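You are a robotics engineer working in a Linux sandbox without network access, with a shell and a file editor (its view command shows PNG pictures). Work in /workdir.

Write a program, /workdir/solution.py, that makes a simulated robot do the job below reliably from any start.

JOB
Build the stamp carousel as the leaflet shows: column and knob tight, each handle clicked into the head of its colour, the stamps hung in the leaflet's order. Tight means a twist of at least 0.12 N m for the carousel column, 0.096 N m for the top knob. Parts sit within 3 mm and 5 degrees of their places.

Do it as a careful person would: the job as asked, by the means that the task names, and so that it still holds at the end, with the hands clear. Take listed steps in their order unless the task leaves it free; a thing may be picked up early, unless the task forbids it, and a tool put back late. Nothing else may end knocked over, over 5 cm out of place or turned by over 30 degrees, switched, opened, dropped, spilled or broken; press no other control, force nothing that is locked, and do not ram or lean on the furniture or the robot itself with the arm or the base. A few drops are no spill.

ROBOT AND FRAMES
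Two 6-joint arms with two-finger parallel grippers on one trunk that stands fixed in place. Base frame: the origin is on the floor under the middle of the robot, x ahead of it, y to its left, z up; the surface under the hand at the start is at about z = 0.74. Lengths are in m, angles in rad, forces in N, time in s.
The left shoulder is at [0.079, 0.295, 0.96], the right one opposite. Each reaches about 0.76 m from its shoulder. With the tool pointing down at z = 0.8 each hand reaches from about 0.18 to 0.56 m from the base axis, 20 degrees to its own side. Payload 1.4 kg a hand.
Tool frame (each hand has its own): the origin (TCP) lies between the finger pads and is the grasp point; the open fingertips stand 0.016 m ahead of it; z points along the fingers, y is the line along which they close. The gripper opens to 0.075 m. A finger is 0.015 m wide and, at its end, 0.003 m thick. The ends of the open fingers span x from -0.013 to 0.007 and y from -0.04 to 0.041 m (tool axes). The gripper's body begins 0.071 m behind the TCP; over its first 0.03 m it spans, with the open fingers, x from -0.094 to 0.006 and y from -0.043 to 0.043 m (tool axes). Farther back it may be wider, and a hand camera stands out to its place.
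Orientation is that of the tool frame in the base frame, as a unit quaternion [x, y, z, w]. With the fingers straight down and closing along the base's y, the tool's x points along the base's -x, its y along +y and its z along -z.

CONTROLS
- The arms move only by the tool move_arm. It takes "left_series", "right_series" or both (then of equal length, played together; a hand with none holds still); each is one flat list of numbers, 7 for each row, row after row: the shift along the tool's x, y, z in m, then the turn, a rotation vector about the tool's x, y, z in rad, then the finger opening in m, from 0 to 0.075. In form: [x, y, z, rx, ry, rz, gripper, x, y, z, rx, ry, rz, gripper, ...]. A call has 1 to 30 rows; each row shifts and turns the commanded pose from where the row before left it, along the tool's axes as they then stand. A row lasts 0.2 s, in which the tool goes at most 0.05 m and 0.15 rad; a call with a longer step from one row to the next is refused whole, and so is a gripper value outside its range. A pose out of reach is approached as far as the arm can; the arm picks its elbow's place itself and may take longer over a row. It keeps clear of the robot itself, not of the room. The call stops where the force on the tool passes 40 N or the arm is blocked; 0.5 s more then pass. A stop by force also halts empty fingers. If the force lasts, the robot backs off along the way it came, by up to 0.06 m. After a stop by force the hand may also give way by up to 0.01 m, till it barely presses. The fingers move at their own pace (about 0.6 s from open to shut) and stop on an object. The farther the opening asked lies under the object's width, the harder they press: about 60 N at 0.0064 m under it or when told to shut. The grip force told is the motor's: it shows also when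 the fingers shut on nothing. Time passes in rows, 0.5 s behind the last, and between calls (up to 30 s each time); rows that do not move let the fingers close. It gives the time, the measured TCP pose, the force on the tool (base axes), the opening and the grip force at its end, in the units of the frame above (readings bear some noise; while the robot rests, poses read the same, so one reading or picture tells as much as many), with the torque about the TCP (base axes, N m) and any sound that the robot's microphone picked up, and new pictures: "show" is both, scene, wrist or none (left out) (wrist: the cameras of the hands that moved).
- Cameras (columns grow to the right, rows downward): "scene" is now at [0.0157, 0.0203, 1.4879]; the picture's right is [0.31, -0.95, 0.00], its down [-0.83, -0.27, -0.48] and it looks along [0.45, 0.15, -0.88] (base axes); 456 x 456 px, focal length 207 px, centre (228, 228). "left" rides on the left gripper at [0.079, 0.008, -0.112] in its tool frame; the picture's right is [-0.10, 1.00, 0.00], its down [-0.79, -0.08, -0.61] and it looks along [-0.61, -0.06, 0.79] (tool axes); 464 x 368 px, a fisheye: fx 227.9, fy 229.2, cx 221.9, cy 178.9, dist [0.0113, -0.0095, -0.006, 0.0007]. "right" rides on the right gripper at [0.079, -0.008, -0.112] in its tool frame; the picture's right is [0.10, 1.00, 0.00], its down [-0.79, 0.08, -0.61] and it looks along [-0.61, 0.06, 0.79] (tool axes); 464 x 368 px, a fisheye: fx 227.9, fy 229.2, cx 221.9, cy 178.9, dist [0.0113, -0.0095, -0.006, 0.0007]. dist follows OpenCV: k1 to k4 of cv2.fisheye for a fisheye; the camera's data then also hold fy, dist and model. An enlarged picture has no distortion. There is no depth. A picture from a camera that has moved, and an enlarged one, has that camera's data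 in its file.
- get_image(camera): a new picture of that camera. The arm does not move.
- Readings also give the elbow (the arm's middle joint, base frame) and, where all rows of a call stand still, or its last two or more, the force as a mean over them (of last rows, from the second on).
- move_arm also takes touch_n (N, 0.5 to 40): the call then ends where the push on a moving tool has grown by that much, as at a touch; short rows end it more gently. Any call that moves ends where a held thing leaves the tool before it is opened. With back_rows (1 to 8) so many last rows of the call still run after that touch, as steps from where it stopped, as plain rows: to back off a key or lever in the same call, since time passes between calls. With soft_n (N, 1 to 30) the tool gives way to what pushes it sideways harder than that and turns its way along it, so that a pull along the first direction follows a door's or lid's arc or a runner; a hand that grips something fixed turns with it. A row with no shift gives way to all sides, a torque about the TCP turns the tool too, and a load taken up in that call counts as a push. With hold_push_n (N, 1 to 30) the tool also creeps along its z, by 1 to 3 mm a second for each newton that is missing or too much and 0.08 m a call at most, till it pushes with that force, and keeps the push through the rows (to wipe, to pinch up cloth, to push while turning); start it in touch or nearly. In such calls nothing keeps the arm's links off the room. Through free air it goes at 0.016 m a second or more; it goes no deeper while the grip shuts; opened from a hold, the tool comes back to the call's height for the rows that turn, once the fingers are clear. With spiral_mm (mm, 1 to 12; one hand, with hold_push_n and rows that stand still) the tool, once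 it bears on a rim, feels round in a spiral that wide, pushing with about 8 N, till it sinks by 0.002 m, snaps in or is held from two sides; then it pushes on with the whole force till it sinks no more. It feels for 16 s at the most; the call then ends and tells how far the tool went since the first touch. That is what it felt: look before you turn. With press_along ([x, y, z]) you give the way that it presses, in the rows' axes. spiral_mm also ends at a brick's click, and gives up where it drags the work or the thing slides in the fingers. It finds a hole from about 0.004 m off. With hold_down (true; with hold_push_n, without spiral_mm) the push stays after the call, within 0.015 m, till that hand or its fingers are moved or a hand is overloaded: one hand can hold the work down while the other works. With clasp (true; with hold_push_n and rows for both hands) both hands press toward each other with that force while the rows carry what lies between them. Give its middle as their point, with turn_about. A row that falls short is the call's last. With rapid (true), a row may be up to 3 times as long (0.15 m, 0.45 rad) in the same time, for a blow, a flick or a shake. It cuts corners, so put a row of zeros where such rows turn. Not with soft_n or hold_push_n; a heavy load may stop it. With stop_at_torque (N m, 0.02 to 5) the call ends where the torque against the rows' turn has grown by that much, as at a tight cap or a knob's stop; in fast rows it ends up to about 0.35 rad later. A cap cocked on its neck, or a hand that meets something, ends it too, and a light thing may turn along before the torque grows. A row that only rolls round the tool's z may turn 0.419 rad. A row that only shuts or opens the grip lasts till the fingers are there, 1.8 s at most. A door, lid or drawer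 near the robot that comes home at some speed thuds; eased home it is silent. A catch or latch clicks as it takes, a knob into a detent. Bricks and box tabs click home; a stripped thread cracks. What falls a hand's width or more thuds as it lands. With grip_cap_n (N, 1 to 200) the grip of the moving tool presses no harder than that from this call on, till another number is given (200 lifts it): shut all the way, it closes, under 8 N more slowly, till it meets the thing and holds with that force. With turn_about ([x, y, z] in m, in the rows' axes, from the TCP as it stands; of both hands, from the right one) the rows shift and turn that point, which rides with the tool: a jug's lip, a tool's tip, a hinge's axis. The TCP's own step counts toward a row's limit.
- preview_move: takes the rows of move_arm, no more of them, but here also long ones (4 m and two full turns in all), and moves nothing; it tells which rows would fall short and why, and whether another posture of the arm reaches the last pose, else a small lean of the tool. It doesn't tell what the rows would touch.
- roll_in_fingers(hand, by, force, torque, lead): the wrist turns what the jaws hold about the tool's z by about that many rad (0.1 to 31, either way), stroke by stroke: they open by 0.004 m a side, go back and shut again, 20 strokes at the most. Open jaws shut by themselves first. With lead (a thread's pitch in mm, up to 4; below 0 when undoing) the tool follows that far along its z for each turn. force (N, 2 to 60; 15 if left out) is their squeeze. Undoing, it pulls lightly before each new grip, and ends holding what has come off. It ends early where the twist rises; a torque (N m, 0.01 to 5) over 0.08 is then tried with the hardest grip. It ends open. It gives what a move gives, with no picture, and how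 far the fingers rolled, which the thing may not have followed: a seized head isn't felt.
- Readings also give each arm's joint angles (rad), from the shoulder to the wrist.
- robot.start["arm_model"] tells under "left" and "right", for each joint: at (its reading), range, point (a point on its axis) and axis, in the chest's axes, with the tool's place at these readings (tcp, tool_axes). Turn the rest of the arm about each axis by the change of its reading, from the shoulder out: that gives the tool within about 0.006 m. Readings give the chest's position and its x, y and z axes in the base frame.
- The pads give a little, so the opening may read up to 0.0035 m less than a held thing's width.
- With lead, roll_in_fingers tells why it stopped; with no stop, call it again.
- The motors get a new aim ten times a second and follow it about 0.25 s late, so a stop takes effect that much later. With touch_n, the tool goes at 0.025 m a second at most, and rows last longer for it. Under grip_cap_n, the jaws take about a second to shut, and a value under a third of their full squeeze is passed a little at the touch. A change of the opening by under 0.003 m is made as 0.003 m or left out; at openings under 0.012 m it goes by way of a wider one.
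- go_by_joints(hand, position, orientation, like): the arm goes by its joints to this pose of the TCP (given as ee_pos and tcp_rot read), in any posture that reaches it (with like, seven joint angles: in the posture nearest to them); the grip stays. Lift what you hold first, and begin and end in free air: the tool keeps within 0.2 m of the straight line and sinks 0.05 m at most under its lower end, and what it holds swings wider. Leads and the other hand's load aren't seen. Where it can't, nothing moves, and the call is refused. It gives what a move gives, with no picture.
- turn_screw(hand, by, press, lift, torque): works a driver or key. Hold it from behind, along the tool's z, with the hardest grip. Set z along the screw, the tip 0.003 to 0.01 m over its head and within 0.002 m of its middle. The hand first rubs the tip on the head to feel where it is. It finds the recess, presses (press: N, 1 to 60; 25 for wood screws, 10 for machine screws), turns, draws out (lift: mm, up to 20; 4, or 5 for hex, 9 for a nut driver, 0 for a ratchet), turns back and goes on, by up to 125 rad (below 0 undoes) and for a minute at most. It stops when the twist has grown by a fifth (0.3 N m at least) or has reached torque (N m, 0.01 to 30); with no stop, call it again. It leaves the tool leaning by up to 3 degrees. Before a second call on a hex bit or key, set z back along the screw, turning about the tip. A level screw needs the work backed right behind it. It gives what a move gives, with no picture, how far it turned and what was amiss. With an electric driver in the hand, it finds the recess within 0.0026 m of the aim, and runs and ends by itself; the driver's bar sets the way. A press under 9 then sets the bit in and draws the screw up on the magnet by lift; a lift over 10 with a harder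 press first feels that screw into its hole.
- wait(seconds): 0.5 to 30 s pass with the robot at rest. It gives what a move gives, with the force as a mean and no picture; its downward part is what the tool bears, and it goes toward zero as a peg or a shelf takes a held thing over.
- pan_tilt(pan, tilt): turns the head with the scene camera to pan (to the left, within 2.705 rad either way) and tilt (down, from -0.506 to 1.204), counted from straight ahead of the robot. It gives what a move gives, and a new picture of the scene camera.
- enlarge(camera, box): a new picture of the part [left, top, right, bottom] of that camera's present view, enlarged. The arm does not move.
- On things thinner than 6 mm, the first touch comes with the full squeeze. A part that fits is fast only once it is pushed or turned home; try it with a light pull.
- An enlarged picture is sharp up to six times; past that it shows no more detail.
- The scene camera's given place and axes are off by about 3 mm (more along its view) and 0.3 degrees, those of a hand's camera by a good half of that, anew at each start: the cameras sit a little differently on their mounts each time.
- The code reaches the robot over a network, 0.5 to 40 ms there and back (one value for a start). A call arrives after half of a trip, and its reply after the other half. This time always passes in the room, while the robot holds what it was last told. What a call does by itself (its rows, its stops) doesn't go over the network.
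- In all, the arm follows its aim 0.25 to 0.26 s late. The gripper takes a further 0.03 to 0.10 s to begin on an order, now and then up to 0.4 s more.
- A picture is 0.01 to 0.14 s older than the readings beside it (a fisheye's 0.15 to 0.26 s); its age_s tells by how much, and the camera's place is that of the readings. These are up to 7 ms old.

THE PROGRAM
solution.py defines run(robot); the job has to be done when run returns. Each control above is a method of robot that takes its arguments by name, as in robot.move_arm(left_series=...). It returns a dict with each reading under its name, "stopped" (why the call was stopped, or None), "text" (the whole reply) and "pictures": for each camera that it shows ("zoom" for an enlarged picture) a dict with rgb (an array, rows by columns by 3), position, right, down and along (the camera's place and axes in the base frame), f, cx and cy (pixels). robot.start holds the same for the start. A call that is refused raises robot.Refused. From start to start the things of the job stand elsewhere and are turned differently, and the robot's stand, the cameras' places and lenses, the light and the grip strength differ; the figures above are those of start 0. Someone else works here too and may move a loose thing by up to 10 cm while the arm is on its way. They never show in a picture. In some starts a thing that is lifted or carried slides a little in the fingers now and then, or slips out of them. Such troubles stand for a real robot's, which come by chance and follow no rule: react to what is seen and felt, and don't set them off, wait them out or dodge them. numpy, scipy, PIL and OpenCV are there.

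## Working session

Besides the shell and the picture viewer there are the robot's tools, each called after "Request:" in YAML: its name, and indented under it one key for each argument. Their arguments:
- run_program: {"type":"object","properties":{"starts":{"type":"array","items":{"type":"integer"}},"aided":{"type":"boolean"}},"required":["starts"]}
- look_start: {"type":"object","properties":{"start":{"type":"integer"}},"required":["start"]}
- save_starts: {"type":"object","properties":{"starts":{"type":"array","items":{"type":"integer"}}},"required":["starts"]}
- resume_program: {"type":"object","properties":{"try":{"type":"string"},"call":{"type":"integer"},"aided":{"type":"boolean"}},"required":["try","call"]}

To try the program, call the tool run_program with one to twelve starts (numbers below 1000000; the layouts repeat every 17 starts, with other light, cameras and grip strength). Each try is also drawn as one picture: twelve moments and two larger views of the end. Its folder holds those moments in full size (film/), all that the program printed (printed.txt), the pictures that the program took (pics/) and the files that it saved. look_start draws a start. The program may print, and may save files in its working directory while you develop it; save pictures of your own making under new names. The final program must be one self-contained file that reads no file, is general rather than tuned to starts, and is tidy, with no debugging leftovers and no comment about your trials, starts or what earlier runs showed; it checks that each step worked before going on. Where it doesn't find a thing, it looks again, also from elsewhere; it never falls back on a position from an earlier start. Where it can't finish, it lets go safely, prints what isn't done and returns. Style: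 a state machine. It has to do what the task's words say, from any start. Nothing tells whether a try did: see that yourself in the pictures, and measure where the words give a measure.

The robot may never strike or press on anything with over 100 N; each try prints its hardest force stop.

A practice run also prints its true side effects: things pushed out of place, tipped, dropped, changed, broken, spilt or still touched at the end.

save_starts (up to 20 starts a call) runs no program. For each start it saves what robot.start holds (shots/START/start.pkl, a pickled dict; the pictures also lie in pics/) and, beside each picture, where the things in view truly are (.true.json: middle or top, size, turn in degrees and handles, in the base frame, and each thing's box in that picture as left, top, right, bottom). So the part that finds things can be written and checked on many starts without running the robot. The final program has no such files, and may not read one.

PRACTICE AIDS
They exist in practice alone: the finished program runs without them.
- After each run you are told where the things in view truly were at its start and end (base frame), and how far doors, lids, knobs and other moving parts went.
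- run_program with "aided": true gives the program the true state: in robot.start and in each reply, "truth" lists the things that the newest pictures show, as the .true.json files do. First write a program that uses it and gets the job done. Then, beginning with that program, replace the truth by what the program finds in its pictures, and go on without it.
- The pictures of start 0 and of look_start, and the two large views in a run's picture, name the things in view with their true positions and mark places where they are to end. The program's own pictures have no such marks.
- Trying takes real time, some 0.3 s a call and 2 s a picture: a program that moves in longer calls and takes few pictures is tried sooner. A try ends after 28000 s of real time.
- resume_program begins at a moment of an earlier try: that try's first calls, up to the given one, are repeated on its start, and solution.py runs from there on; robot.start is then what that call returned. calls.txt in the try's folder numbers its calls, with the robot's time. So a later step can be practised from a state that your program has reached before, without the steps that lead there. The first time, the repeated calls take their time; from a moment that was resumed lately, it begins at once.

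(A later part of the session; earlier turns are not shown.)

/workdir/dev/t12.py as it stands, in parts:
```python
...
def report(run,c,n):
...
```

```bash
cd /workdir/dev; cat src/35_planning.py; cat t12.py
```

```text
# ---------------------------------------------------------------- planning

LEANS, HEADINGS = np.radians([*range(-140, 141, 5), 52.5, 57.5]), np.radians(np.arange(0, 360, 10))
RISE, HANG = 0.02 * UP, 0.0584
SIGHT_LINE = np.outer(np.linspace(0.3, 0.9, 7), [0.079, 0, -0.112, 0])
PLATFORM, NEXT_BENCH = (Slab((200, 1000, 200), []), pose(p=(0.078, 0, 0.675))), Slab((900, 400, 80), [])

# Where a part may be gripped, best first: the height on its axis, how far that point lies ahead of the TCP,
# and the gap beside it for each open finger.
GRIPS = {HEAD: [(13, 8, 5), (19, 12, 4)], COLLAR: [(7, 11.5, 5)], KNOB: [(21, 7, 5), (22, 11, 4)],
         WHEEL: [(14, 9, 5), (18, 11, 5)], FOOT: [(29, 11, 5)], COLUMN: [(80, 8.5, 5), (60, 8.5, 4), (40, 9.5, 3.5)],
         HANDLE: [(51.5, 8, 5), (52, 11, 3.5), (52, 13, 3), (27, 10, 4)], STAMP: [(66, 9, 5), (66, 11, 3.5), (41, 10, 4)]}


@cache
def hand_balls(opening):
    """Balls (x, y, z, radius) that stand for the hand, in the tool frame; those farther back are padded more."""
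    balls = [(x, y, -0.083, 0.012) for x in np.linspace(-0.082, -0.006, 4) for y in (-0.033, 0, 0.033)]
    balls += [(-0.044, 0, -0.125, 0.04), (-0.044, 0, -0.175, 0.04), (0.04, 0, -0.125, 0.014), (-0.08, 0, -0.108, 0.02)]
    balls += [(0.088 + x, y, -0.124 + z, 0.008) for y in (-0.015, 0, 0.015)
              for x, z in ((0.0015, 0.01), (0.01, -0.0015), (-0.0015, -0.01), (-0.01, 0.0015))]
    for z in np.array([15, 12, 8.5, 4.5, 0, -6, -13, -21, -30, -40, -50, -60]) / 1000:
        x0, x1, y0, y1 = (np.interp(-z, -FINGER[:, 0], column) for column in FINGER.T[1:])
        r = (y1 - y0) / 2
        balls += [(x, s * (opening / 2 + y0 + r), z, r) for s in (1, -1) for x in np.linspace(x0 - r, x1 + r, 5)]
    balls = np.array(balls)
    balls[:, 3] += 0.035 * np.maximum(-balls[:, 2] - 0.01, 0)
    return balls


def skin_balls(shape, T=np.eye(4)):
    P = carry(T, shape.skin)
    return np.c_[P, np.zeros(len(P))]


def backed(T, by):
    return T @ pose(p=-by * UP)


def seated(T, base, height):
    """The pose, on the axis of the frame base and at a height on it, that is turned about that axis as T is."""
    x = T[:3, 0] @ base[:3, :3]
    return base @ pose(rot(UP * np.arctan2(x[1], x[0])), height * UP)


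def hanging(wheel, slot, out=HANG, up=0.0):
    """The pose of a stamp at a slot of the wheel, so far from its middle and so far over its rest."""
    return wheel.T @ pose(rot(UP * slot * np.pi / 3)) @ pose(p=(out, 0, Wheel.THICK - 0.0537 + up))


def way_off(wheel, slot):
    return (hanging(wheel, slot, 0.1, 0.011) - hanging(wheel, slot))[:3, 3]


class Grasp:
    """A way to hold a part, whatever its spin: which grip of its shape, the lean against its axis, and the push it must give."""

    def __init__(self, arm, shape, grip, lean, push=0.0):
        self.arm, self.shape, self.grip, self.lean, self.push = arm, shape, grip, lean, push
        self.height, self.depth, gap = np.array(GRIPS[shape][grip]) / 1000
        self.width = 2 * shape.radius_at(self.height)
        self.opening = max(self.width + 2 * gap, 0.0125)
        self.back = max(0.045, (shape.length - self.height - self.depth + 0.026) * (abs(lean) < 0.3))

    def tool(self, heading):
        """The tool's pose in the part's frame."""
        return pose(tool_axes(heading, self.lean), self.height * UP) @ pose(p=(0.001, 0, -self.depth))

    def ease(self, T):
        """How good the grasp can be with the part resting at T on a bare table."""
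        tool, balls = T @ self.tool(HEADINGS), hand_balls(self.opening)
        gap = (tool[:, 2, :3] @ balls[:, :3].T + tool[:, 2, 3:] - balls[:, 3]).min(1) - TABLE
        return np.max(-2 * np.exp(-gap / 0.002) - 2 * (1 + tool[:, 2, 2]) - 3 * tool[:, 2, 1] ** 2)


class Room:
    """What is known of the table, and which moves are free on it. Tool poses at which a step went wrong are shunned."""

    def __init__(self):
        parts = [Part('leaflet', LEAFLET, 'paper'), Part('block', BLOCK, 'wood'), Part('foot', FOOT, 'black'),
                 Part('wheel', WHEEL, 'grey'), *(Part(colour + ' head', HEAD, colour) for colour in ORDER),
                 *(Part(colour + ' handle', HANDLE, colour) for colour in ORDER), Part('collar', COLLAR, 'brass'),
                 Part('knob', KNOB, 'black'), Part('column', COLUMN, 'steel')]
        self.parts = {part.name: part for part in parts}
        self.fences, self.ground, self.shunned = [PLATFORM], None, []

    def __getitem__(self, name):
        return self.parts[name]

    def halves(self, colour):
        return self[colour + ' head'], self[colour + ' handle']

    def join(self, colour):
        """Make one part of a head and the handle that is clicked into it."""
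        stamp = Part(colour + ' stamp', STAMP, colour, self.parts.pop(colour + ' head').T)
        del self.parts[colour + ' handle']
        self.parts[stamp.name] = stamp
        return stamp

    def group(self, part):
        """The parts that move as one with this one."""
        return [other for other in self.parts.values() if other is part or other.built and part.built]

    def loose(self):
        return [part for part in self.parts.values() if part.shape in GRIPS and not part.built]

    def hung(self):
        return [part for part in self.parts.values() if part.shape is STAMP and part.built]

    def missing(self):
        return [part for part in self.parts.values() if part.T is None]

    def items(self, skip=()):
        return [part.item for part in self.parts.values() if part.T is not None and part not in skip]

    def stake_out(self):
        """Take the ground that the parts lie on as safe table, and fence off the work beside it."""
        places = np.array([part.place[:2] for part in self.parts.values() if part.T is not None and part.shape is not LEAFLET])
        self.ground = np.array([places.min(0), places.max(0) + [0, 0.06]])
        self.fences = [PLATFORM, (NEXT_BENCH, pose(p=(0.5, self.ground[1, 1] + 0.245, TABLE)))]

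    @contextmanager
    def fenced(self, item):
        """Plan as if one more thing stood on the table."""
        self.fences.append(item)
        yield
        self.fences.pop()

    def inland(self, P):
        """How far points lie inside the safe ground."""
        return np.minimum(P[..., :2] - self.ground[0], self.ground[1] - P[..., :2]).min(-1)

    def grid(self):
        return np.stack(np.meshgrid(*(np.arange(low, high, 0.01) for low, high in self.ground.T), [0]), -1).reshape(-1, 3)

    @staticmethod
    def space(P, items, heights=(0.01, 0.025, 0.12)):
        """How far the items are from an upright line through each point."""
        return np.min([shape.distance(carry(inv(T), P + (TABLE + z) * UP)) for shape, T in items for z in heights], 0)

    def spots(self, part, allowed, count=50):
        """Points of the table with the most room round them, and how much room each has."""
        P = self.grid()
        room = np.minimum(np.minimum(self.inland(P) + 0.01, 0.1), self.space(P, self.items([part]) + self.fences)) * allowed(P)
        found, merit = [], np.where(room > 0.03, room - 0.05 * P[:, 0], -np.inf)
        while len(found) < count and merit.max() > -np.inf:
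            k = merit.argmax()
            found.append((P[k], room[k]))
            merit[norm(P - P[k]) < 0.032] = -np.inf
        return found

    def places(self, part, tilt, worth, allowed):
        """Free poses for a part on the table, best first; worth() rates the part where it is supposed to be."""
        here, start, found = part.T, part.place, []
        for spot, free in self.spots(part, allowed):
            cost = 0.5 * np.exp((0.035 - free) / 0.015) + 0.3 * norm(flat(spot - start))
            cost += 1.5 * np.exp(-self.inland(spot) / 0.05) * (part.shape is COLUMN)
            for yaw in np.arange(12 if tilt else 1) * np.pi / 6:
                T = part.shape.resting(tilt, yaw)
                part.T = T = shifted(T, flat(spot - carry(T, part.shape.middle)))
                if self.gap(T[None], skin_balls(part.shape), [part], None)[0] > 0.012 and self.inland(part.place) > 0.015:
                    found.append((worth() - cost, T))
        part.T = here
        return best_first(found)

    def gap(self, T, balls, skip=(), floor=TABLE):
        """For each frame, the least gap between its balls and the things, up to 0.03."""
        P = np.swapaxes(T[:, :3, :3] @ balls[:, :3].T + T[:, :3, 3:], 1, 2)
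        return self.gap_at(P, np.broadcast_to(balls[:, 3], P.shape[:2]), skip, floor)

    def gap_at(self, P, radius, skip=(), floor=TABLE):
        gap = np.minimum(P[..., 2] - (floor or 0) - radius, 0.03)
        low, high = (P - radius[..., None]).min((0, 1)) - 0.03, (P + radius[..., None]).max((0, 1)) + 0.03
        for shape, T in self.items(skip) + self.fences:
            middle = carry(T, shape.middle)
            if np.all((middle > low - shape.size) & (middle < high + shape.size)):
                near = np.square(P - middle).sum(-1) < np.square(shape.size + radius + 0.03)
                gap[near] = np.minimum(gap[near], shape.distance(carry(inv(T), P[near])) - radius[near])
        return gap.min(-1)

    def link_gap(self, arm, a, skip=()):
        """The least gap between the forearm or the wrist's motor and the things, or between the hand's camera and the shoulder."""
        T, points, axes = chain(arm.side, a)
        t, out = np.linspace(0, 1, 6)[:, None], np.array([(0.025, 0.01), (0.055, 0.01)])
        P = np.hstack([points[:, 2, None] * t + points[:, 3, None] * (1 - t), points[:, 4, None] + out @ axes[:, 4:]])
        gap = self.gap_at(carry(arm.cal.base, P), np.tile([0.055] * 6 + [0.043] * 2, (len(a), 1)), skip)
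        return np.minimum(gap, norm((T @ [0.088, 0, -0.124, 1])[:, :3] - SHOULDER[arm.side] + 0.03 * UP) - 0.115)

    def rate(self, grasp, part, T, way=RISE, floor=-7.0):
        """How good the grasp is at each heading with the part at T and a way out: 0 is ideal, and -inf where it can't be."""
        arm, tool, skip = grasp.arm, T @ grasp.tool(HEADINGS), [] if T is part.T else [part]
        merit = np.full(len(HEADINGS), -np.inf)
        ok = (tool[:, 2, 2] < -0.45) & (np.abs(tool[:, 2, 1]) < 0.7)
        if not ok.any():
            return merit
        ways = np.stack([tool, backed(tool, 0.02), backed(tool, grasp.back), shifted(tool, way)])
        a = arm.joints_for(ways)
        ok &= ~np.isnan(a).any((0, 2))
        if not ok.any():
            return merit
        spare = arm.room_to_move(a[:, ok]).min(0) / [0.1, 0.1, 0.3, 0.12, 0.12, 0.15]
        merit[ok] = -np.exp(-spare).sum(1) - 0.5 * (1 + tool[ok, 2, 2]) - 3 * tool[ok, 2, 1] ** 2 - 0.15 * grasp.grip ** 2
        merit[ok] -= 0.04 * (a[0, ok, 4] ** 2 + a[0, ok, 5] ** 2)
        if grasp.push:
            tip, points, axes = chain(arm.side, a[0, ok])
            give = np.abs(np.cross(axes, tip[:, None, :3, 3] - points)[..., 2] * grasp.push / STIFFNESS).max(1)
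            merit[ok] -= np.interp(give, [0.15, 0.21], [0, 5])
        for bad in self.shunned:
            merit -= np.exp(-(norm(tool[:, :3, 3] - bad[:3, 3]) / 0.12) ** 2 - 4 * np.square(tool - bad)[:, :3, :3].sum((1, 2)))
        ok &= merit > floor
        if ok.any():
            balls = hand_balls(grasp.opening)
            parts = [self.gap(way[ok], balls[which], skip) for way, which in
                     ((ways[0], balls[:, 2] > -0.025), (ways[0], balls[:, 2] < -0.025), (ways[1], ...), (ways[2], ...))]
            gaps = np.array(parts + [self.link_gap(arm, a[0, ok], skip)])
            merit[ok] -= (2 * np.exp(-gaps / np.array([0.0015, 0.003, 0.002, 0.003, 0.005])[:, None])).max(0)
            merit[ok] -= np.interp(self.gap(ways[3, ok], SIGHT_LINE, [part], None), [0, 0.008], [2, 0])
        return np.where(ok & (merit > floor), merit, -np.inf)

    def grasps(self, arms, part, T, leans=LEANS, way=RISE, push=0.0):
        """The grasps that work with the part at T, with their merits, best first."""
        found = [Grasp(arm, part.shape, grip, lean, push) for arm in arms for grip in range(len(GRIPS[part.shape])) for lean in leans]
        return best_first([(self.rate(grasp, part, T, way).max(), grasp) for grasp in found])

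    def match(self, grasps, part, T, least=-np.inf):
        """The best of these rated grasps that also works with the part at T, and its merit there and here."""
        best = least, None
        for merit, grasp in grasps:
            if merit - 0.4 > best[0]:
                best = max(best, (merit + self.rate(grasp, part, T).max(), grasp), key=lambda entry: entry[0])
        return best

    def route(self, arm, goal, opening, load=(), skip=()):
        """Corners of a way to the joint angles goal on which the hand and its load stay clear of everything.

        A load is carried low and away from the table's edges."""
        def raised(a):
            T = arm.pose_at(a)
            inward = unit(flat(SHOULDER[arm.side] - T[:3, 3]))
            tried = arm.joints_for(np.array([shifted(T, up * UP + pull * inward) for up in (0.025, 0.05, 0.09, 0.14, 0.2)
                                             for pull in (0, 0.4 * up, 0.8 * up + 0.02)]), 0.02).reshape(5, 3, 6)
            return [a] + [next(b for b in row if not np.isnan(b).any()) for row in tried if not np.isnan(row).all()]

        def halfway(a, b):
            A, M, B = arm.pose_at(np.array([a, (a + b) / 2, b]))
            aside = unit(np.cross(B[:3, 3] - A[:3, 3], UP))
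            tried = [*arm.joints_for(np.array([shifted(M, by * aside) for by in (-0.16, -0.08, 0.08, 0.16)]), 0.02),
                     *((a + b) / 2 + np.outer([0, 0.12, 0.3, 0.6], [0, -1, 0.6, 0.4, 0, 0]))]
            return [m for m in tried if not np.isnan(m).any()]

        def improve(best, routes):
            t = np.linspace(0, 1, 9)[1:, None]
            paths = np.array([np.concatenate([r[:1]] + [a + t * (b - a) for a, b in zip(r, r[1:])]) for r in routes])
            tools = arm.pose_at(paths)
            steps = norm(np.diff(tools[..., :3, 3], axis=1)) + 0.1 * norm(np.diff(paths, axis=1)) + 1e-9
            runs = np.cumsum(np.pad(steps, [(0, 0), (1, 0)]), 1)
            costs = runs[:, -1] + 99 * (arm.room_to_move(paths[:, 1:-1]).min((1, 2)) < -0.01)
            if len(load):
                costs += 2 * (tools[..., 2, 3].max(1) - tools[:, [0, -1], 2, 3].max(1))
            for k in np.argsort(costs):
                if costs[k] > best[0]:
                    break
                along = np.linspace(0, runs[k, -1], int(runs[k, -1] / 0.012) + 2)
                path = np.stack([np.interp(along, runs[k], q) for q in paths[k].T], 1)
                tool = arm.pose_at(path)
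                gap = np.minimum(self.gap(tool, balls, skip, TABLE + 0.01), self.link_gap(arm, path, skip))
                need = np.minimum(0.027, np.minimum(gap[0] + 0.3 * along, gap[-1] + 0.3 * along[::-1]) - 0.001)
                lacks = np.maximum(need - gap, 0) / (np.maximum(need, 0) + 0.003)
                lack = lacks.max()
                cost = costs[k] + 2 * lack + 6 * lack ** 2 + 30 * np.square(lacks).sum() * along[1]
                if len(load):
                    cost += 5 * np.maximum(0.02 - self.inland(tool[:, :3, 3]), 0).sum() * along[1] / 0.03
                best = min(best, (cost, lack, routes[k]), key=lambda entry: entry[0])
            return best

        start, random = arm.a, np.random.default_rng(0)
        balls = np.vstack([hand_balls(round(opening, 3)), *load])
        best = improve((np.inf,), [np.array([start, a, m, b, goal]) for a in raised(start) for b in raised(goal) for m in halfway(a, b)])
        for tries, spread in enumerate((0.1, 0.3, 0.04) * 15):
            if best[1] > (0.15 if tries < 15 else 0.35):
                bends = random.normal(0, spread, (30, 5, 6)) * (random.random((30, 5, 1)) < 0.5) * [0.7, 0.7, 1, 1, 1, 2]
                best = improve(best, best[2] + bends * np.array([0, 1, 1, 1, 0])[:, None])
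        if best[1] > 0.6:
            raise Setback('no free way for the %s arm' % arm.side)
        return best[2][1:]
from dbg import *
np.set_printoptions(precision=3)
import re
def moves(run):
    D={}
    for l in open('/workdir/runs/%s/moves.txt'%run):
        D[int(l.split()[0])]=(l.split()[1],np.array(eval(re.search(r'a (\[.*?\])',l)[1])))
    return D
def report(run,c,n):
    J=ck(run,c);side,a=moves(run)[n];arm=J.arms[side=='r'];T,pts,axes=chain(arm.side,a);T=arm.cal.base@T;pts=carry(arm.cal.base,pts)
    print(run,n,side,a,'tcp',T[:3,3],'\n elbow',pts[2],'wrist',pts[3],'centre',pts[4],'cam',carry(T,[.088,0,-.124]),'\n tool axes',T[:3,:3].T.round(2).tolist())
    B=hand_balls(.036);P=carry(T,B[:,:3])
    for p in J.room.parts.values():
        if p.T is None: continue
        d=p.shape.distance(carry(inv(p.T),P))-B[:,3];e=p.shape.distance(carry(inv(p.T),pts[3:5]))
        if d.min()<.02 or e.min()<.11: print('  ',p.name,p.place,'hand %.3f'%d.min(),B[d.argmin()],'wrist,centre',e, 'in tool',carry(inv(T),p.place))
    d=P[:,2]-B[:,3]-TABLE;print('   table',d.min(),B[d.argmin()])
    d=PLATFORM[0].distance(carry(inv(PLATFORM[1]),P))-B[:,3];print('   platform',d.min(),B[d.argmin()])
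if __name__=='__main__':
    report('052_start45',483,494);report('052_start45',483,495);report('052_start39',675,699)
```

```bash
cd /workdir/dev; cp wrapper.txt ../solution.py; cat ../runs/058_start70/ck.txt | tr '\n' ' ' | cut -c1-1500; echo; python3 - <<'E'
import t12
for n in (1134,1136,1140,1146):
    try: t12.report('058_start70',1133,n)
    except Exception as e: print(n,repr(e))
E
awk '$1>=1128 && $1<=1156' ../runs/058_start70/moves.txt | cut -c1-260
```

```text
058_start70 1134 l [-0.94  1.02  0.8   0.98  0.02  0.06] tcp [ 0.384 -0.139  0.856] 
 elbow [0.209 0.098 1.096] wrist [ 0.358 -0.106  1.096] centre [ 0.373 -0.127  1.027] cam [ 0.303 -0.042  0.942] 
 tool axes [[-0.6, 0.72, -0.34], [0.77, 0.64, 0.0], [0.22, -0.26, -0.94]]
   table 0.09913548861841959 [ 0.003 -0.019  0.015  0.001]
   platform 0.11335953644181988 [ 0.098 -0.015 -0.126  0.012]
058_start70 1136 l [-0.94  1.08  0.79  0.93  0.03  0.06] tcp [ 0.39  -0.144  0.829] 
 elbow [0.214 0.091 1.083] wrist [ 0.362 -0.112  1.07 ] centre [ 0.377 -0.133  1.001] cam [ 0.308 -0.048  0.915] 
 tool axes [[-0.6, 0.72, -0.35], [0.77, 0.64, 0.01], [0.23, -0.26, -0.94]]
   blue handle [ 0.399 -0.153  0.807] hand 0.006 [-0.005  0.019  0.015  0.001] wrist,centre [0.23 0.16] in tool [-0.005  0.001  0.026]
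   table 0.0727127043620529 [ 0.003 -0.019  0.015  0.001]
   platform 0.1067733988555611 [ 0.098 -0.015 -0.126  0.012]
058_start70 1140 l [-0.94  1.08  0.79  0.93  0.03  0.06] tcp [ 0.39  -0.144  0.829] 
 elbow [0.214 0.091 1.083] wrist [ 0.362 -0.112  1.07 ] centre [ 0.377 -0.133  1.001] cam [ 0.308 -0.048  0.915] 
 tool axes [[-0.6, 0.72, -0.35], [0.77, 0.64, 0.01], [0.23, -0.26, -0.94]]
   blue handle [ 0.399 -0.153  0.807] hand 0.006 [-0.005  0.019  0.015  0.001] wrist,centre [0.23 0.16] in tool [-0.005  0.001  0.026]
   table 0.0727127043620529 [ 0.003 -0.019  0.015  0.001]
   platform 0.1067733988555611 [ 0.098 -0.015 -0.126  0.012]
058_start70 1146 l [-0.94  1.15  0.75  0.91  0.02  0.06] tcp [ 0.392 -0.149  0.805] 
 elbow [0.219 0.085 1.066] wrist [ 0.367 -0.119  1.046] centre [ 0.382 -0.138  0.976] cam [ 0.312 -0.053  0.892] 
 tool axes [[-0.6, 0.73, -0.34], [0.77, 0.64, 0.0], [0.22, -0.26, -0.94]]
   blue handle [ 0.399 -0.153  0.807] hand 0.002 [-0.009  0.021  0.     0.003] wrist,centre [0.207 0.138] in tool [-0.008  0.003  0.001]
   table 0.04836512000030646 [ 0.003 -0.019  0.015  0.001]
   platform 0.10489511869466629 [ 0.098 -0.015 -0.126  0.012]
1134 l 2103.4 rows 24 a [-0.94, 1.02, 0.8, 0.98, 0.02, 0.06] short [  8.9  19.  -33.1  21.   -4.3  -3.2] pull [  9.5  21.  -44.5  31.6   3.2   4.4] 
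1136 l 2106.6 rows 5 a [-0.94, 1.08, 0.79, 0.93, 0.03, 0.06] short [  6.8  25.5 -51.7  33.3  -9.5  -4.1] pull [  8.   27.7 -62.1  43.1  -1.    3.4] 
1137 l 2107.9 rows 1 a [-0.94, 1.08, 0.78, 0.93, 0.02, 0.06] short [  5.2  25.2 -46.1  29.8  -9.1  -3.7] pull [  6.7  27.8 -57.3  40.3  -0.7   3.8] 
1138 l 2109.2 rows 1 a [-0.94, 1.08, 0.77, 0.94, 0.02, 0.06] short [  4.8  19.8 -26.9  21.2  -8.3   3.6] pull [  7.7  24.2 -40.9  34.   -0.9   9.8] 
1139 l 2110.5 rows 1 a [-0.94, 1.08, 0.81, 0.92, 0.05, 0.06] short [  2.9   5.  -40.4  19.5 -13.9   2.2] pull [  7.3  11.3 -55.   33.6  -6.4   9. ] 
1140 l 2111.9 rows 1 a [-0.94, 1.08, 0.79, 0.93, 0.03, 0.06] short [  5.1  20.4 -47.9  28.9 -13.   -2.7] pull [  9.2  27.2 -61.9  42.3  -7.5   5.2] 
1141 l 2113.3 rows 1 a [-0.94, 1.09, 0.76, 0.95, 0.02, 0.06] short [  3.9   8.3 -21.3  10.7  -3.4   2.8] pull [  9.5  16.3 -38.1  26.7  -0.5   9.8] 
1142 l 2114.6 rows 1 a [-0.94, 1.09, 0.81, 0.93, 0.04, 0.07] short [  1.1   1.5 -52.7  22.1 -11.3  -3.1] pull [  8.    9.7 -67.4  37.1  -7.3   4.9] 
1143 l 2115.9 rows 1 a [-0.94, 1.09, 0.79, 0.93, 0.02, 0.06] short [  3.6   2.4 -31.7  20.8  -8.3  -4.4] pull [ 10.2  10.5 -47.8  36.1  -6.6   3. ] 
1144 l 2117.9 rows 4 a [-0.94, 1.15, 0.71, 0.94, 0.02, 0.06] short [  5.2   8.7 -20.8  11.4  -7.4   0.8] pull [  6.7  11.7 -33.7  23.3   0.6   7.8] 
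1145 l 2119.3 rows 1 a [-0.94, 1.15, 0.76, 0.91, 0.02, 0.06] short [  5.   -0.3 -51.6  24.4  -7.5   0.5] pull [  6.5   3.  -62.4  35.1   0.6   7.6] 
1146 l 2120.6 rows 1 a [-0.94, 1.15, 0.75, 0.91, 0.02, 0.06] short [  4.9   2.3 -36.4  23.8  -8.7  -0.3] pull [  7.8   5.6 -49.8  34.7  -1.2   6.8] 
1147 l 2121.9 rows 1 a [-0.94, 1.15, 0.76, 0.91, 0.05, 0.06] short [  2.7   3.8 -49.1  24.  -14.9  -0.6] pull [  7.1   7.  -63.1  36.2  -7.2   6.5] 
1148 l 2123.2 rows 1 a [-0.94, 1.15, 0.75, 0.91, 0.02, 0.06] short [  3.9   1.1 -26.4  18.3  -9.6   0.5] pull [  8.2   4.4 -42.8  32.6  -4.6   7.4] 
1149 l 2124.6 rows 1 a [-0.94, 1.15, 0.75, 0.91, 0.04, 0.07] short [  0.6  15.1 -56.1  34.1  -7.3  -1.9] pull [  6.4  17.9 -70.5  47.5  -3.5   5.3] 
1150 l 2125.9 rows 1 a [-0.94, 1.15, 0.75, 0.92, 0.04, 0.07] short [  0.9  13.2 -51.   29.9  -5.4  -0.2] pull [  6.6  17.6 -65.8  44.1  -3.4   6.4] 
1151 l 2127.2 rows 1 a [-0.94, 1.15, 0.75, 0.91, 0.02, 0.06] short [  5.   10.9 -56.8  31.3  -6.9  -4.9] pull [ 10.1  17.  -71.2  45.   -5.4   2.3] 
1153 l 2131.1 rows 9 a [-0.94, 1.01, 0.81, 0.97, 0.02, 0.06] short [  6.   20.8 -35.9  28.4  -4.9  -1.3] pull [  7.4  23.7 -47.8  39.1   2.7   5.9] 
1154 l 2136.8 rows 23 a [0.56, -0.1, 1.76, 1.33, -0.02, -0.01] short [-14.1   4.4 -13.5  18.1  15.8  11.2] pull [ -7.2  11.  -26.7  28.2  20.8  17.2] cat: ../runs/058_start70/ck.txt: No such file or directory
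```

```bash
cd /workdir/dev; cat src/30_arm.py src/45_hands.py
```

```text
# ---------------------------------------------------------------- one arm

class Setback(Exception):
    """A step did not go as meant; the job looks round and takes it up again."""


STIFFNESS = np.array([80, 80, 80, 12, 10, 10])


class Calibration:
    """How the true arm differs from its readings, learnt from sightings by the hand camera.

    A joint has an offset, sags under the arm's weight, gives under its motor's pull (the aim less the reading),
    and has play."""

    BASE, MOUNT, OFFSET, SAG, GIVE, PLAY = (slice(6 * k, 6 * k + 6) for k in range(6))
    USUAL = np.r_[np.zeros(18), 0, 0, 0, 3, 2, 0, -250, -90, -40, -150, -180, -150, 1.5, 0, 0, 1.5, 1.2, 1] / 1000
    SPREAD = np.r_[20, 20, 20, 25, 25, 25, 1.5, 1.5, 1.5, 3, 3, 3, 30, 40, 40, 60, 60, 60,
                   0.1, 1.5, 2, 5, 5, 3, 70, 40, 30, 60, 60, 60, 0.5, 0.1, 0.1, 1.5, 1.5, 1.5] / 1000

    def __init__(self, side):
        self.side, self.sightings = side, []
        self.use(self.USUAL.copy())

    def use(self, x):
        self.x = x
        self.base = moved(np.eye(4), x[self.BASE], SHOULDER[self.side])
        self.mount = camera_mount(self.side) @ moved(np.eye(4), x[self.MOUNT], np.zeros(3))

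    def causes(self, q, pull):
        load = gravity_load(self.side, q)
        return np.array([np.ones(6), load, pull, np.tanh((load / STIFFNESS - pull) / [0.0015, 1, 1, 0.005, 0.005, 0.005])])

    def error(self, causes):
        return (self.x[12:].reshape(4, 6) * causes).sum(0)

    def learn(self, q, pull, camera, info):
        floor = np.diag(np.repeat([0.0004, 0.0015], 3) ** 2)
        info = np.linalg.inv(np.linalg.inv(info + np.eye(6)) + floor)
        self.sightings = self.sightings[:10] + self.sightings[10:][-30:] + [(q, self.causes(q, pull), camera, info)]
        for _ in range(4 if len(self.sightings) < 10 else 1):
            H = np.diag(self.SPREAD ** -2.0)
            b = H @ (self.USUAL - self.x)
            for q, causes, camera, info in self.sightings:
                a = q + self.error(causes)
                own = chain(self.side, a)[0] @ self.mount
                T = self.base @ own
                Jq = np.kron(np.eye(2), self.base[:3, :3]) @ jacobian(self.side, a, own[:3, 3])
                Jb = np.eye(6)
                Jb[:3, 3:] = np.cross(np.eye(3), T[:3, 3] - SHOULDER[self.side]).T
                J = np.hstack([Jb, np.kron(np.eye(2), T[:3, :3]), *(Jq * cause for cause in causes)])
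                miss = np.r_[camera[:3, 3] - T[:3, 3], rotvec(camera[:3, :3] @ T[:3, :3].T)]
                W = info / (1 + miss @ info @ miss / 30)
                H, b = H + J.T @ W @ J, b + J.T @ W @ miss
            self.use(self.x + np.linalg.solve(H, b))


class Arm:
    """Moves one arm in true joint angles (a), making up for its friction and its calibration."""

    LEAST_STEP = np.array([1.0, 7.0, 4.0, 3.0, 3.0, 2.0]) / 1000
    EARLY = np.array([0, 0, 0, 0.4, 0.5, 0.5])
    RESTING = np.array([0.5, 0, 0, 0, 0.3, 0.3])

    # How far a motor's aim must lead its reading, plainly and for each N m of load, and how far that load makes it droop.
    FRICTION, LOAD_FRICTION, DROOP = np.array([(9.5, 7.2, 4.2, 10.1, 11.5, 11.4), (0, 1.9, 1.8, 6, 13, 0), (0, 0.4, 0.5, 1, 6.6, 0)]) / 1000

    def __init__(self, robot, side):
        self.robot, self.side, self.cal = robot, side, Calibration(side)
        self.trim = np.zeros((2, 6))
        self.take_readings(robot.start)
        self.grip, self.weight, self.clicked = min(self.opening, 0.075), 0.0, False
        self.reset_aim()

    def take_readings(self, reply):
        self.q, self.opening, self.reply = read_joints(self.side, reply), reply[self.side + '_opening'], reply

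    @property
    def a(self):
        return self.q + self.cal.error(self.cal.causes(self.q, self.aim - self.q))

    @property
    def T(self):
        return self.pose_at(self.a)

    @property
    def camera(self):
        return self.T @ self.cal.mount

    def pose_at(self, a):
        return self.cal.base @ chain(self.side, a)[0]

    def room_to_move(self, a):
        """How far each joint is from its ends. The straighter the elbow, the farther the wrist may be from where it is read."""
        q = a - self.cal.x[Calibration.OFFSET]
        room = np.minimum(np.minimum(q, a) - LOWEST, HIGHEST - np.maximum(q, a))
        room[..., 3] -= 0.04 / np.maximum(a[..., 2] - FORE_BEND, 0.2)
        return room

    def joints_for(self, T, spare=0.035):
        a = inverse_chain(self.side, inv(self.cal.base) @ T)
        return np.where(np.all(self.room_to_move(a) > spare, -1)[..., None], a, np.nan)

    def send(self, aims, grip, **options):
        """Command the motors through these angles. Long steps are split, and no rounding of a row is left to add up."""
        rows = []
        for aim in aims:
            aim = np.clip(aim, LOWEST - [0, 0, 0.08, 0, 0, 0] + 0.004, HIGHEST - 0.004)
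            for count in range(1, 40):
                T = chain(self.side, np.linspace(self.aim, aim, count + 1))[0]
                steps = inv(T[:-1]) @ T[1:]
                if norm(steps[:, :3, 3]).max() < 0.048 and norm(rotvec(steps[:, :3, :3])).max() < 0.145:
                    break
            for goal in T[1:]:
                step = inv(self.told) @ goal
                rows.append(np.r_[step[:3, 3], rotvec(step[:3, :3]), grip].round(4))
                self.told = self.told @ pose(rot(rows[-1][3:6]), rows[-1][:3])
            self.aim = aim
        self.grip = grip
        for first in range(0, len(rows), 30):
            self.take_readings(self.robot.move_arm(**{self.side + '_series': np.ravel(rows[first:first + 30]).tolist()}, **options))
            self.clicked |= any(word in str(self.reply.get('heard')) for word in ('snap', 'click'))
            reason = self.reply['stopped'] or 'out of reach' in self.reply['text'] and 'a pose is out of reach'
            if reason:
                self.reset_aim()
                raise Setback('the %s arm stopped: %s' % (self.side, reason))

    def reset_aim(self):
        """Set the commanded pose to where the arm is."""
        T = chain(self.side, self.q)[0]
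        position, orientation = T[:3, 3].round(4), Rot.from_matrix(T[:3, :3]).as_quat().round(4)
        self.aim, self.told = self.q, pose(Rot.from_quat(orientation).as_matrix(), position)
        with suppress(self.robot.Refused):
            self.take_readings(self.robot.go_by_joints(hand=self.side, position=position.tolist(), orientation=orientation.tolist()))

    def aim_for(self, a, force, way):
        """The aims that bring the joints to these true angles, each moving its way, while the tool gives a force."""
        torque, load = jacobian(self.side, a)[:3].T @ (force + self.weight * UP), gravity_load(self.side, a)
        pull = torque / STIFFNESS
        lead = way * (self.FRICTION + self.LOAD_FRICTION * np.abs(load - torque)) - self.DROOP * load
        lead += (self.trim * [1 + way, 1 - way]).mean(0)
        return a + pull + lead - self.cal.error(self.cal.causes(a - self.cal.x[Calibration.OFFSET], pull))

    def follow(self, path, grip=None, force=(0, 0, 0), dwell=2, **options):
        """Lead each motor past its friction along true joint angles. Gives what each fell short by, and its last run."""
        aims, way, now, run = [], self.RESTING, self.a, np.zeros(6)
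        for a in path:
            step = np.where(np.abs(a - now) > 0.0007, a - now, 0)
            way = np.where(step, np.sign(step), way)
            now, run = now + step, np.where(step * run < 0, 0, run) + step
            aims.append(self.aim_for(now, force, way))
        aims = list(aims + self.EARLY * np.diff([*path, path[-1]], axis=0))
        aims += [aims[-1]] * dwell + [self.aim_for(now, force, self.RESTING)]
        self.send(aims, self.grip if grip is None else grip, **options)
        return now - self.a, run

    def move(self, path, grip=None, least=0.008, gain=0.1, **options):
        """Follow a path through free air, and learn the friction from what it falls short by."""
        short, run = self.follow(path, grip, **options)
        if np.abs(short).max() > 0.09 or norm(jacobian(self.side, self.a)[:3] @ short) > 0.02:
            self.reset_aim()
            raise Setback('the %s arm did not get to where it was sent' % self.side)
        self.trim = np.clip(self.trim + gain * np.clip(short, -0.008, 0.008) * [run > least, run < -least], -0.02, 0.02)

    def line(self, T, about=(0, 0, 0), step=0.006, partly=False):
        """Joint angles on a straight way to the tool pose T, or on as much of it as is in reach."""
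        path = self.joints_for(slide(self.T, T, about, step), 0.0)
        reached = ~np.isnan(path).any(1)
        if not (partly or reached.all()):
            raise Setback('a straight move is out of reach of the %s arm' % self.side)
        return path[reached] if reached.any() else self.a[None]

    def settle(self, T, about):
        """Bring a point of the tool over its place in T by small steps of as few joints as will do."""
        scale, trim = np.array([1, 1, 0.35, 0.04, 0.04, 0.02]), self.trim
        for within in np.linspace(0.0007, 0.0021, 7):
            now = self.T
            miss = scale * np.r_[carry(T, about) - carry(now, about), rotvec(T[:3, :3] @ now[:3, :3].T)]
            if norm(miss[:3]) < within and norm(miss[3:]) < 1.4 * within:
                break
            a = self.a
            J = scale[:, None] * (np.kron(np.eye(2), self.cal.base[:3, :3]) @
                                  jacobian(self.side, a, carry(chain(self.side, a)[0], about)))
            steps = []
            for used in (np.arange(1, 64)[:, None] >> np.arange(6)) & 1:
                step = np.linalg.lstsq(J * used, miss, rcond=None)[0] * used
                doubt = used * (0.001 + np.maximum(self.LEAST_STEP - np.abs(step), 0))
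                steps.append((np.sum((J @ step - miss) ** 2) + np.sum((J * doubt) ** 2), step))
            self.move([a + min(steps, key=lambda entry: entry[0])[1]], least=0.001, gain=0.4)
        self.trim = trim

    def take_aim(self, tip, goal, within=0.0004):
        """Set the arm so that the shoulder alone would lower a point of the tool to the goal. Gives the angles there.

        Short steps stick, so a joint that is off backs away and takes a run-up."""
        extra = np.zeros(6)
        for left in range(8, -1, -1):
            a = self.a
            point = carry(chain(self.side, a)[0], tip)
            J = self.cal.base[:3, :3] @ jacobian(self.side, a, point)[:3]
            levers = np.cross(unit(J[:, 0]), unit(J[:, 1])) @ J
            used = [0, 1, 3 if abs(levers[3]) > 0.5 * abs(levers[2]) else 2]
            step = np.zeros(6)
            step[used] = np.linalg.solve(J[:, used], goal - carry(self.cal.base, point))
            if np.abs(step).max() > 0.08:
                raise Setback('the %s arm is not where it should be' % self.side)
            levers[:2] = norm(J[:, 0]), 0
            off = np.abs(step * levers) > within * (1 + (left < 4) / 2)
            if not left or not off.any():
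                return a + step * (np.arange(6) == 1)
            run_up = 0.004 * off * np.where(J[2] > 0.02, 1, -1)
            self.follow([a + (step + extra) * off + k * run_up for k in (3, 3, 2, 1, 0)], dwell=1)
            extra += 0.5 * off * np.clip(a + step - self.a, -0.008, 0.008)

    def paced(self, corners, step=0.035, turn=0.12):
        """Joint angles for each row through the corners, easing in and out."""
        corners = np.array([self.a, *corners])
        fine = np.concatenate([corners[:1]] + [np.linspace(a, b, 9)[1:] for a, b in zip(corners, corners[1:])])
        T = chain(self.side, fine)[0]
        steps = inv(T[:-1]) @ T[1:]
        time = np.r_[0, np.cumsum(np.maximum(norm(steps[:, :3, 3]) / step, norm(rotvec(steps[:, :3, :3])) / turn) + 1e-9)]
        t = np.linspace(0, 1, int(time[-1] * 1.2) + 3)[1:]
        t = time[-1] * (t - 0.8 * np.sin(2 * np.pi * t) / (2 * np.pi) * np.abs(1 - 2 * t))
        return np.stack([np.interp(t, time, fine[:, j]) for j in range(6)], 1)

    def picture(self):
        """A picture from the hand. It is older than the readings, so it counts only once these have stood still."""
        for _ in range(5):
            before = self.q
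            self.send([self.aim], self.grip, show='wrist')
            if np.abs(self.q - before).max() < 0.003:
                break
        return self.reply['pictures'][self.side]

    def set_grip(self, opening, **options):
        self.send([self.aim] * 2, opening, **options)
# ---------------------------------------------------------------- taking and putting

PARKED = {'left': np.array([0.55, -0.1, 1.75, 1.35, 0, 0]), 'right': np.array([-0.55, -0.1, 1.75, 1.35, 0, 0])}

# Tool poses to look from: x, y (for the left arm), z, heading, lean and sideways lean.
FIRST_LOOKS = ((0.36, 0.3, 0.9, 0, 0, 0), (0.36, 0.15, 0.87, 1.0, 0, 0.3), (0.4, 0.02, 0.9, -1.1, 0.1, -0.2),
               (0.33, 0.12, 0.88, -0.3, -0.25, 0.45), (0.42, 0.12, 0.89, 0, 0.75, 0), (0.38, 0.2, 0.86, -1.3, 0.4, 0))
SECOND_LOOKS = ((0.46, 0.4, 0.95, -1.4, 0, 0), (0.42, 0.12, 0.96, 0.3, 0, 0), (0.47, 0.2, 0.95, -1.2, 0, 0))

# Where a hole is felt for, along the line of sight and across it. A part that misses tends to slide away from the camera.
FEELING = np.array([(0, 0), (-2, 0), (-0.5, 0), (-4, 0), (2, 0), (-1, 1), (-1, -1), (4, 0)]) / 1000

# The force in N with which a part is borne; the foot is only lightened, to slide easily.
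WEIGHTS = {COLUMN: 1.8, WHEEL: 1.2, FOOT: 8.0}


class Hands(Eyes):
    """The skills of which the job is made."""

    def __init__(self, robot):
        super().__init__(robot)
        self.heading, self.aloft, self.way_out = None, False, []

    def use(self, arm):
        """Make this the arm at work, and park the other."""
        for other in self.arms:
            if other is not arm and np.abs(other.a - PARKED[other.side]).max() > 0.15:
                known = self.room.ground is not None
                other.move(other.paced(self.room.route(other, PARKED[other.side], other.grip) if known else [PARKED[other.side]]))
        self.arm = arm

    def travel(self, tool, opening=None):
        arm = self.arm
        arm.cal.use(arm.cal.x)
        goal = arm.joints_for(tool, 0.0)
        if np.isnan(goal).any():
            raise Setback('a pose is out of reach of the %s arm' % arm.side)
        self.way_out = []
        if self.held:
            corners = self.room.route(arm, goal, arm.opening, [skin_balls(self.held.shape, self.hold)], [self.held])
            arm.move(arm.paced(corners, 0.022, 0.1))
        else:
            arm.move(arm.paced(self.room.route(arm, goal, opening or arm.grip)), opening)

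    def viewpoints(self, arm, looks):
        """Go to each of these poses that is free, in turn."""
        self.use(arm)
        s = 1 if arm.side == 'left' else -1
        for x, y, z, heading, lean, aside in looks:
            out = np.arctan2(s * y - SHOULDER[arm.side][1], x - SHOULDER[arm.side][0])
            tool = pose(rot(s * aside * bearing(out)) @ tool_axes(out + s * heading, lean), (x, s * y, z))
            if not np.isnan(arm.joints_for(tool)).any() and self.room.gap(tool[None], hand_balls(0.075))[0] > 0.025:
                self.travel(tool, 0.075)
                yield

    def calibrate(self, arm):
        for _ in self.viewpoints(arm, FIRST_LOOKS):
            self.look((40, 40, 20, 20, 12)[min(len(arm.cal.sightings), 4)])

    def survey(self):
        """Bring the whole room up to date with the head's camera."""
        self.use(None)
        plan = self.plan_view(View(self.robot.pan_tilt(pan=0.15, tilt=0.95)['pictures']['scene']))
        self.seek(plan, self.confirm(plan))

    def scout(self):
        """Look for the missing parts with the hands' cameras."""
        for arm in self.arms:
            for _ in self.viewpoints(arm, SECOND_LOOKS):
                self.seek(self.plan_view(self.look()), self.room.missing())
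                if not self.room.missing():
                    return

    def take(self, part, grasp, heading=None):
        """Close the fingers on a part, after a look at it from close by."""
        arm, planned = grasp.arm, part.T
        self.use(arm)
        if heading is None:
            heading = self.room.rate(grasp, part, planned).argmax()
        G, self.grasp = grasp.tool(HEADINGS[heading]), grasp
        self.travel(backed(planned @ G, grasp.back), grasp.opening)
        if self.sight(part, [self.look()]) < (0.4 if part.shape is COLUMN else 0.55):
            part.misses.append(planned)
            raise Setback('the %s is not where it was' % part.name)
        if apart(part.shape, part.T, planned) > 0.004 and self.room.rate(grasp, part, part.T)[heading] < -4:
            raise Setback('the %s lies otherwise than was thought' % part.name)
        tool, tips = part.T @ G, 0.012 * UP
        self.way_out = [backed(tool, grasp.back)]
        above = backed(tool, grasp.back - 0.025)
        arm.move(arm.line(above))
        arm.settle(above, tips)
        arm.move(arm.line(tool, step=0.004), least=1)
        arm.settle(tool, tips)
        if norm(carry(arm.T, tips) - carry(tool, tips)) > 0.0035:
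            raise Setback('the hand is held off the %s' % part.name)
        arm.set_grip(0.0, grip_cap_n=200)
        if abs(arm.opening + 0.0015 - grasp.width) > 0.003:
            if arm.opening < 0.002:
                part.misses.append(part.T)
                part.built = part.shape is FOOT
            raise Setback('the fingers did not close well on the %s' % part.name)
        self.held, self.heading, self.hold = part, heading, inv(arm.T) @ part.T
        at, axis = carry(self.hold, grasp.height * UP), self.hold[:3, 2]
        self.hold = moved(self.hold, np.r_[0, -at[1], 0, swing(axis, unit(axis * [1, 0, 1]))], at)
        part.misses = []

    def pick(self, part, grasp):
        if self.held is not part:
            self.take(part, grasp)
        arm = self.arm
        arm.weight, self.aloft = WEIGHTS.get(part.shape, 0.0), True
        arm.move(arm.line(shifted(arm.T, RISE), step=0.005), least=1)
        self.way_out = []

    def release(self, T=None):
        """Let go of the held part, which is then at T, and draw the hand back."""
        arm, part = self.arm, self.held
        arm.weight = 0.0
        arm.follow([arm.a], dwell=1)
        part.T = arm.T @ self.hold if T is None else T
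        self.held, self.aloft, self.way_out = None, False, [backed(arm.T, self.grasp.back)]
        arm.set_grip(self.grasp.opening, grip_cap_n=200)
        arm.move(arm.line(self.way_out[0], partly=True), least=1)
        self.way_out = []

    def spun(self, goal, way=RISE):
        """The goal for the held part, turned about its own axis as suits the arm best."""
        merit = self.room.rate(self.grasp, self.held, goal, way)
        if merit.max() == -np.inf:
            raise Setback('the %s cannot be put there' % self.held.name)
        return goal @ pose(rot(UP * (HEADINGS[merit.argmax()] - HEADINGS[self.heading])))

    def carry_to(self, T):
        """Bring the held part to the pose T and look at it there."""
        self.travel(T @ inv(self.hold))
        self.way_out = [self.arm.T]
        return self.look()

    def has_slid(self):
        """Whether the part sits in the fingers too far from how it was taken for a fine fit."""
        return apart(self.held.shape, self.hold, inv(self.grasp.tool(HEADINGS[self.heading]))) > 0.012

    def has_lost(self):
        """Whether the fingers are empty that should be carrying a part."""
        return self.held and self.aloft and self.arm.opening < 0.002

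    def put(self, goal, checked=True):
        """Set the held part down on the table."""
        part, arm, goal = self.held, self.arm, self.spun(goal)
        view = self.carry_to(shifted(goal, RISE))
        try:
            self.check_hold([view])
        except Setback:
            if checked:
                raise
        if self.has_slid():
            goal = shifted(part.T, (TABLE - part.shape.lowest(part.T)) * UP)
        arm.follow(arm.line(shifted(goal, -0.001 * UP) @ inv(self.hold), step=0.004))
        self.release(part.shape.laid(arm.T @ self.hold))
        if self.sight(part, [self.look()]) < (0.4 if part.shape is COLUMN else 0.55):
            part.T = None
            raise Setback('the %s did not stay where it was put' % part.name)

    def drag(self, part, grasp, heading, site):
        """Slide a heavy part over the table."""
        self.take(part, grasp, heading)
        arm, start, way = self.arm, self.arm.T, flat(site - part.place)
        arm.weight = WEIGHTS[part.shape]
        arm.follow([arm.a])
        for share in np.linspace(0, 1, int(norm(way) / 0.03) + 2)[1:]:
            arm.move(arm.line(shifted(start, share * way + 0.001 * UP), step=0.004), least=1, force=2 * unit(way))
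        self.release(pose(p=flat(carry(arm.T @ self.hold, self.grasp.height * UP)) + TABLE * UP))
        self.sight(part, [self.look()])

    def height_on(self, base):
        return carry(inv(base.T) @ self.arm.T, self.hold[:3, 3])[2]

    def lower(self, base, height, force=0.0):
        """Move the held part along the axis of another to a height on it, and tell how far over that it stays."""
        arm, now = self.arm, self.arm.T @ self.hold
        goal = turned(now, swing(now[:3, 2], base.T[:3, 2]), now[:3, 3])
        goal[:3, 3] = carry(base.T, height * UP)
        arm.follow(arm.line(goal @ inv(self.hold), self.hold[:3, 3], 0.0025), force=-force * UP)
        return self.height_on(base) - height

    def aim_at(self, base, height):
        """Correct the held part and the part under it, unless the wheel hides that, by a close-up of where they will meet."""
        part, view, box = self.held, self.look(), 0.022 * SQUARE
        views = [view, self.enlarged(view, np.vstack([part.place + box, carry(base.T, (height - 0.02) * UP) + box]))]
        self.check_hold(views)
        if self.has_slid():
            raise Setback('the %s has slid in the fingers' % part.name)
        if part.shape is not WHEEL and self.sight(base, views) < 0.5:
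            base.misses.append(base.T)
            raise Setback('the %s is not where it was' % base.name)
        base.misses = []

    def enter(self, base, clear, mouth, seat, depth=0.004):
        """Bring the held part over another, which it clears, meets and sits on at these heights, and find the way in."""
        arm = self.arm
        self.travel(self.spun(base.T @ pose(p=seat * UP), (clear - seat) * UP) @ pose(p=(clear - seat) * UP) @ inv(self.hold))
        self.way_out = [arm.T]
        for attempt, (along, across) in enumerate(FEELING):
            if attempt % 2 == 0:
                if attempt:
                    self.lower(base, mouth + 0.005)
                self.aim_at(base, clear)
            self.lower(base, mouth + 0.005)
            sight = flat(unit(carry(base.T, mouth * UP) - arm.camera[:3, 3]))
            aside = along * sight + across * np.cross(UP, unit(sight))
            there = arm.take_aim(self.hold[:3, 3], carry(base.T, (mouth - 0.001) * UP) + aside)
            arm.follow(np.linspace(arm.a, there, 4)[1:])
            if self.lower(base, mouth - depth, 1.0) < depth / 2:
                self.aloft = False
                return
            if 0.001 < self.height_on(base) - mouth < 0.0045:
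                self.rehold(base, mouth)
        raise Setback('the %s does not go onto the %s' % (self.held.name, base.name))

    def twist(self, base, to, pitch=0.0, force=0.0):
        """Turn the hand about the axis of a part till the wrist is at an angle; gives the torque that it met."""
        arm, now = self.arm, self.arm.T @ self.hold
        by = arm.cal.x[Calibration.OFFSET][5] + to - arm.a[5]
        turns = np.linspace(0, by, int(abs(by) / 0.13) + 2)[1:, None]
        start = turned(now, swing(now[:3, 2], UP), now[:3, 3])
        poses = pose(rot(turns * UP) @ start[:3, :3], flat(base.place) + (now[2, 3] + pitch * turns / (2 * np.pi)) * UP)
        path = arm.joints_for(poses @ inv(self.hold), 0.0)
        if np.isnan(path).any():
            raise Setback('the hand cannot turn round the %s' % base.name)
        return np.sign(by) * arm.follow(path, force=-force * UP)[0][5] * STIFFNESS[5] / 1.15

    def rehold(self, base, height):
        """Take it as known that the held part is at this height on another."""
        self.hold = inv(self.arm.T) @ shifted(self.arm.T @ self.hold, (height - self.height_on(base)) * UP)

    def engage(self, base, start, pitch):
        """Press the held part down till it bears on the start of its thread, and turn it in before it is first let go."""
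        if not any(self.lower(base, start - beyond, 3.0) > beyond / 2 for beyond in (0.003, 0.008, 0.016)):
            self.held.built = False
            raise Setback('the %s meets no thread' % self.held.name)
        self.rehold(base, start)
        self.twist(base, -1.85, pitch, 2.0)

    def screw(self, base, seat, pitch, turns, squeeze, torque):
        """Turn the held part clockwise, stroke by stroke, till it withstands a torque at three more angles of the wrist.

        The fingers squeeze only so hard that they slip before anything is strained."""
        arm, hold, proofs, strokes = self.arm, self.hold, 0, int(1.7 * turns) + 2
        for stroke in range(strokes + 16):
            start, *stops = ((1.85, 0.9, 0.0, -0.9, -1.85), (-1.0, -1.3), (0.2, -0.1), (1.4, 1.1))[proofs]
            height, self.hold, arm.weight = max(self.height_on(base), seat), hold, 0.0
            arm.set_grip(self.grasp.opening + 0.002, grip_cap_n=200)
            self.twist(base, start)
            self.lower(base, height)
            arm.set_grip(0.0, grip_cap_n=min(squeeze * 1.2 ** max(stroke - strokes - proofs, 0), 200))
            if arm.opening < self.grasp.width - 0.005:
                self.held.built = False
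                raise Setback('the %s is no longer between the fingers' % self.held.name)
            self.rehold(base, height)
            proofs = proofs + 1 if any(self.twist(base, stop, pitch, 2.0) > torque for stop in stops) else 0
            if proofs == 4:
                return
        raise Setback('the %s does not get tight' % self.held.name)

    def hang(self, wheel, slot):
        """Slide the held stamp's neck into a slot of the wheel."""
        arm, stamp = self.arm, self.held
        spin = inv(hanging(wheel, slot)) @ self.spun(hanging(wheel, slot), way_off(wheel, slot))

        def tool_at(out, up):
            return hanging(wheel, slot, out, up) @ spin @ inv(self.hold)

        self.travel(tool_at(0.1, 0.011))
        self.way_out = [arm.T]
        self.look()
        for _ in range(4):
            arm.move(arm.line(tool_at(0.089, 0.011)))
            view = self.look()
            if self.sight(wheel, [view]) < 0.5:
                raise Setback('the wheel is not where it was')
            self.check_hold([view, self.enlarged(view, stamp.place - 0.03 * UP + 0.03 * SQUARE)])
            if self.has_slid():
                raise Setback('the %s has slid in the fingers' % stamp.name)
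            neck = carry(self.hold, 0.04 * UP)
            arm.move(arm.line(tool_at(0.084, 0.011), step=0.003), least=1)
            arm.settle(tool_at(0.084, 0.011), neck)
            arm.follow(arm.line(tool_at(HANG, 0.008), step=0.002))
            if carry(inv(hanging(wheel, slot)) @ arm.T, neck)[0] < 0.006:
                self.way_out.insert(0, arm.T)
                return
        raise Setback('the %s does not go into its slot' % stamp.name)

    def seat(self, wheel, slot):
        """Lower the ball of the held stamp, whose neck is in a slot, onto its place on the wheel."""
        arm, stamp, neck = self.arm, self.held, carry(self.hold, 0.04 * UP)
        rest = seated(arm.T @ self.hold, hanging(wheel, slot), 0.0)
        over = shifted(rest, 0.005 * UP) @ inv(self.hold)
        arm.follow(arm.line(over, step=0.002))
        arm.settle(over, neck)
        arm.follow(arm.line(shifted(over, -0.006 * UP), step=0.002))
        stamp.built = True
        self.release(shifted(rest, flat(carry(arm.T, neck) - carry(rest, 0.04 * UP))))

    def get_clear(self, allowed):
        """After a setback: back out of whatever the hand was doing, and set down what it still holds."""
        arm, part = self.arm, self.held
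        if self.has_lost():
            self.release()
            part.T = None
        elif part and not self.aloft:
            self.release()
        elif not part and self.way_out:
            arm.set_grip(self.grasp.opening)
        while self.way_out:
            arm.follow(arm.line(self.way_out.pop(0), partly=True))
        if self.held:
            self.grasp = Grasp(arm, part.shape, self.grasp.grip, np.arctan2(-self.hold[0, 2], -self.hold[2, 2]))
            places = [(merit - 2 * (k > 0), T) for k, tilt in enumerate(part.shape.tilts)
                      for merit, T in self.room.places(part, tilt, lambda: self.room.rate(self.grasp, part, part.T.copy()).max(), allowed)]
            if not places:
                raise Setback('no place to set the %s down' % part.name)
            self.put(best_first(places)[0][1], checked=False)
```

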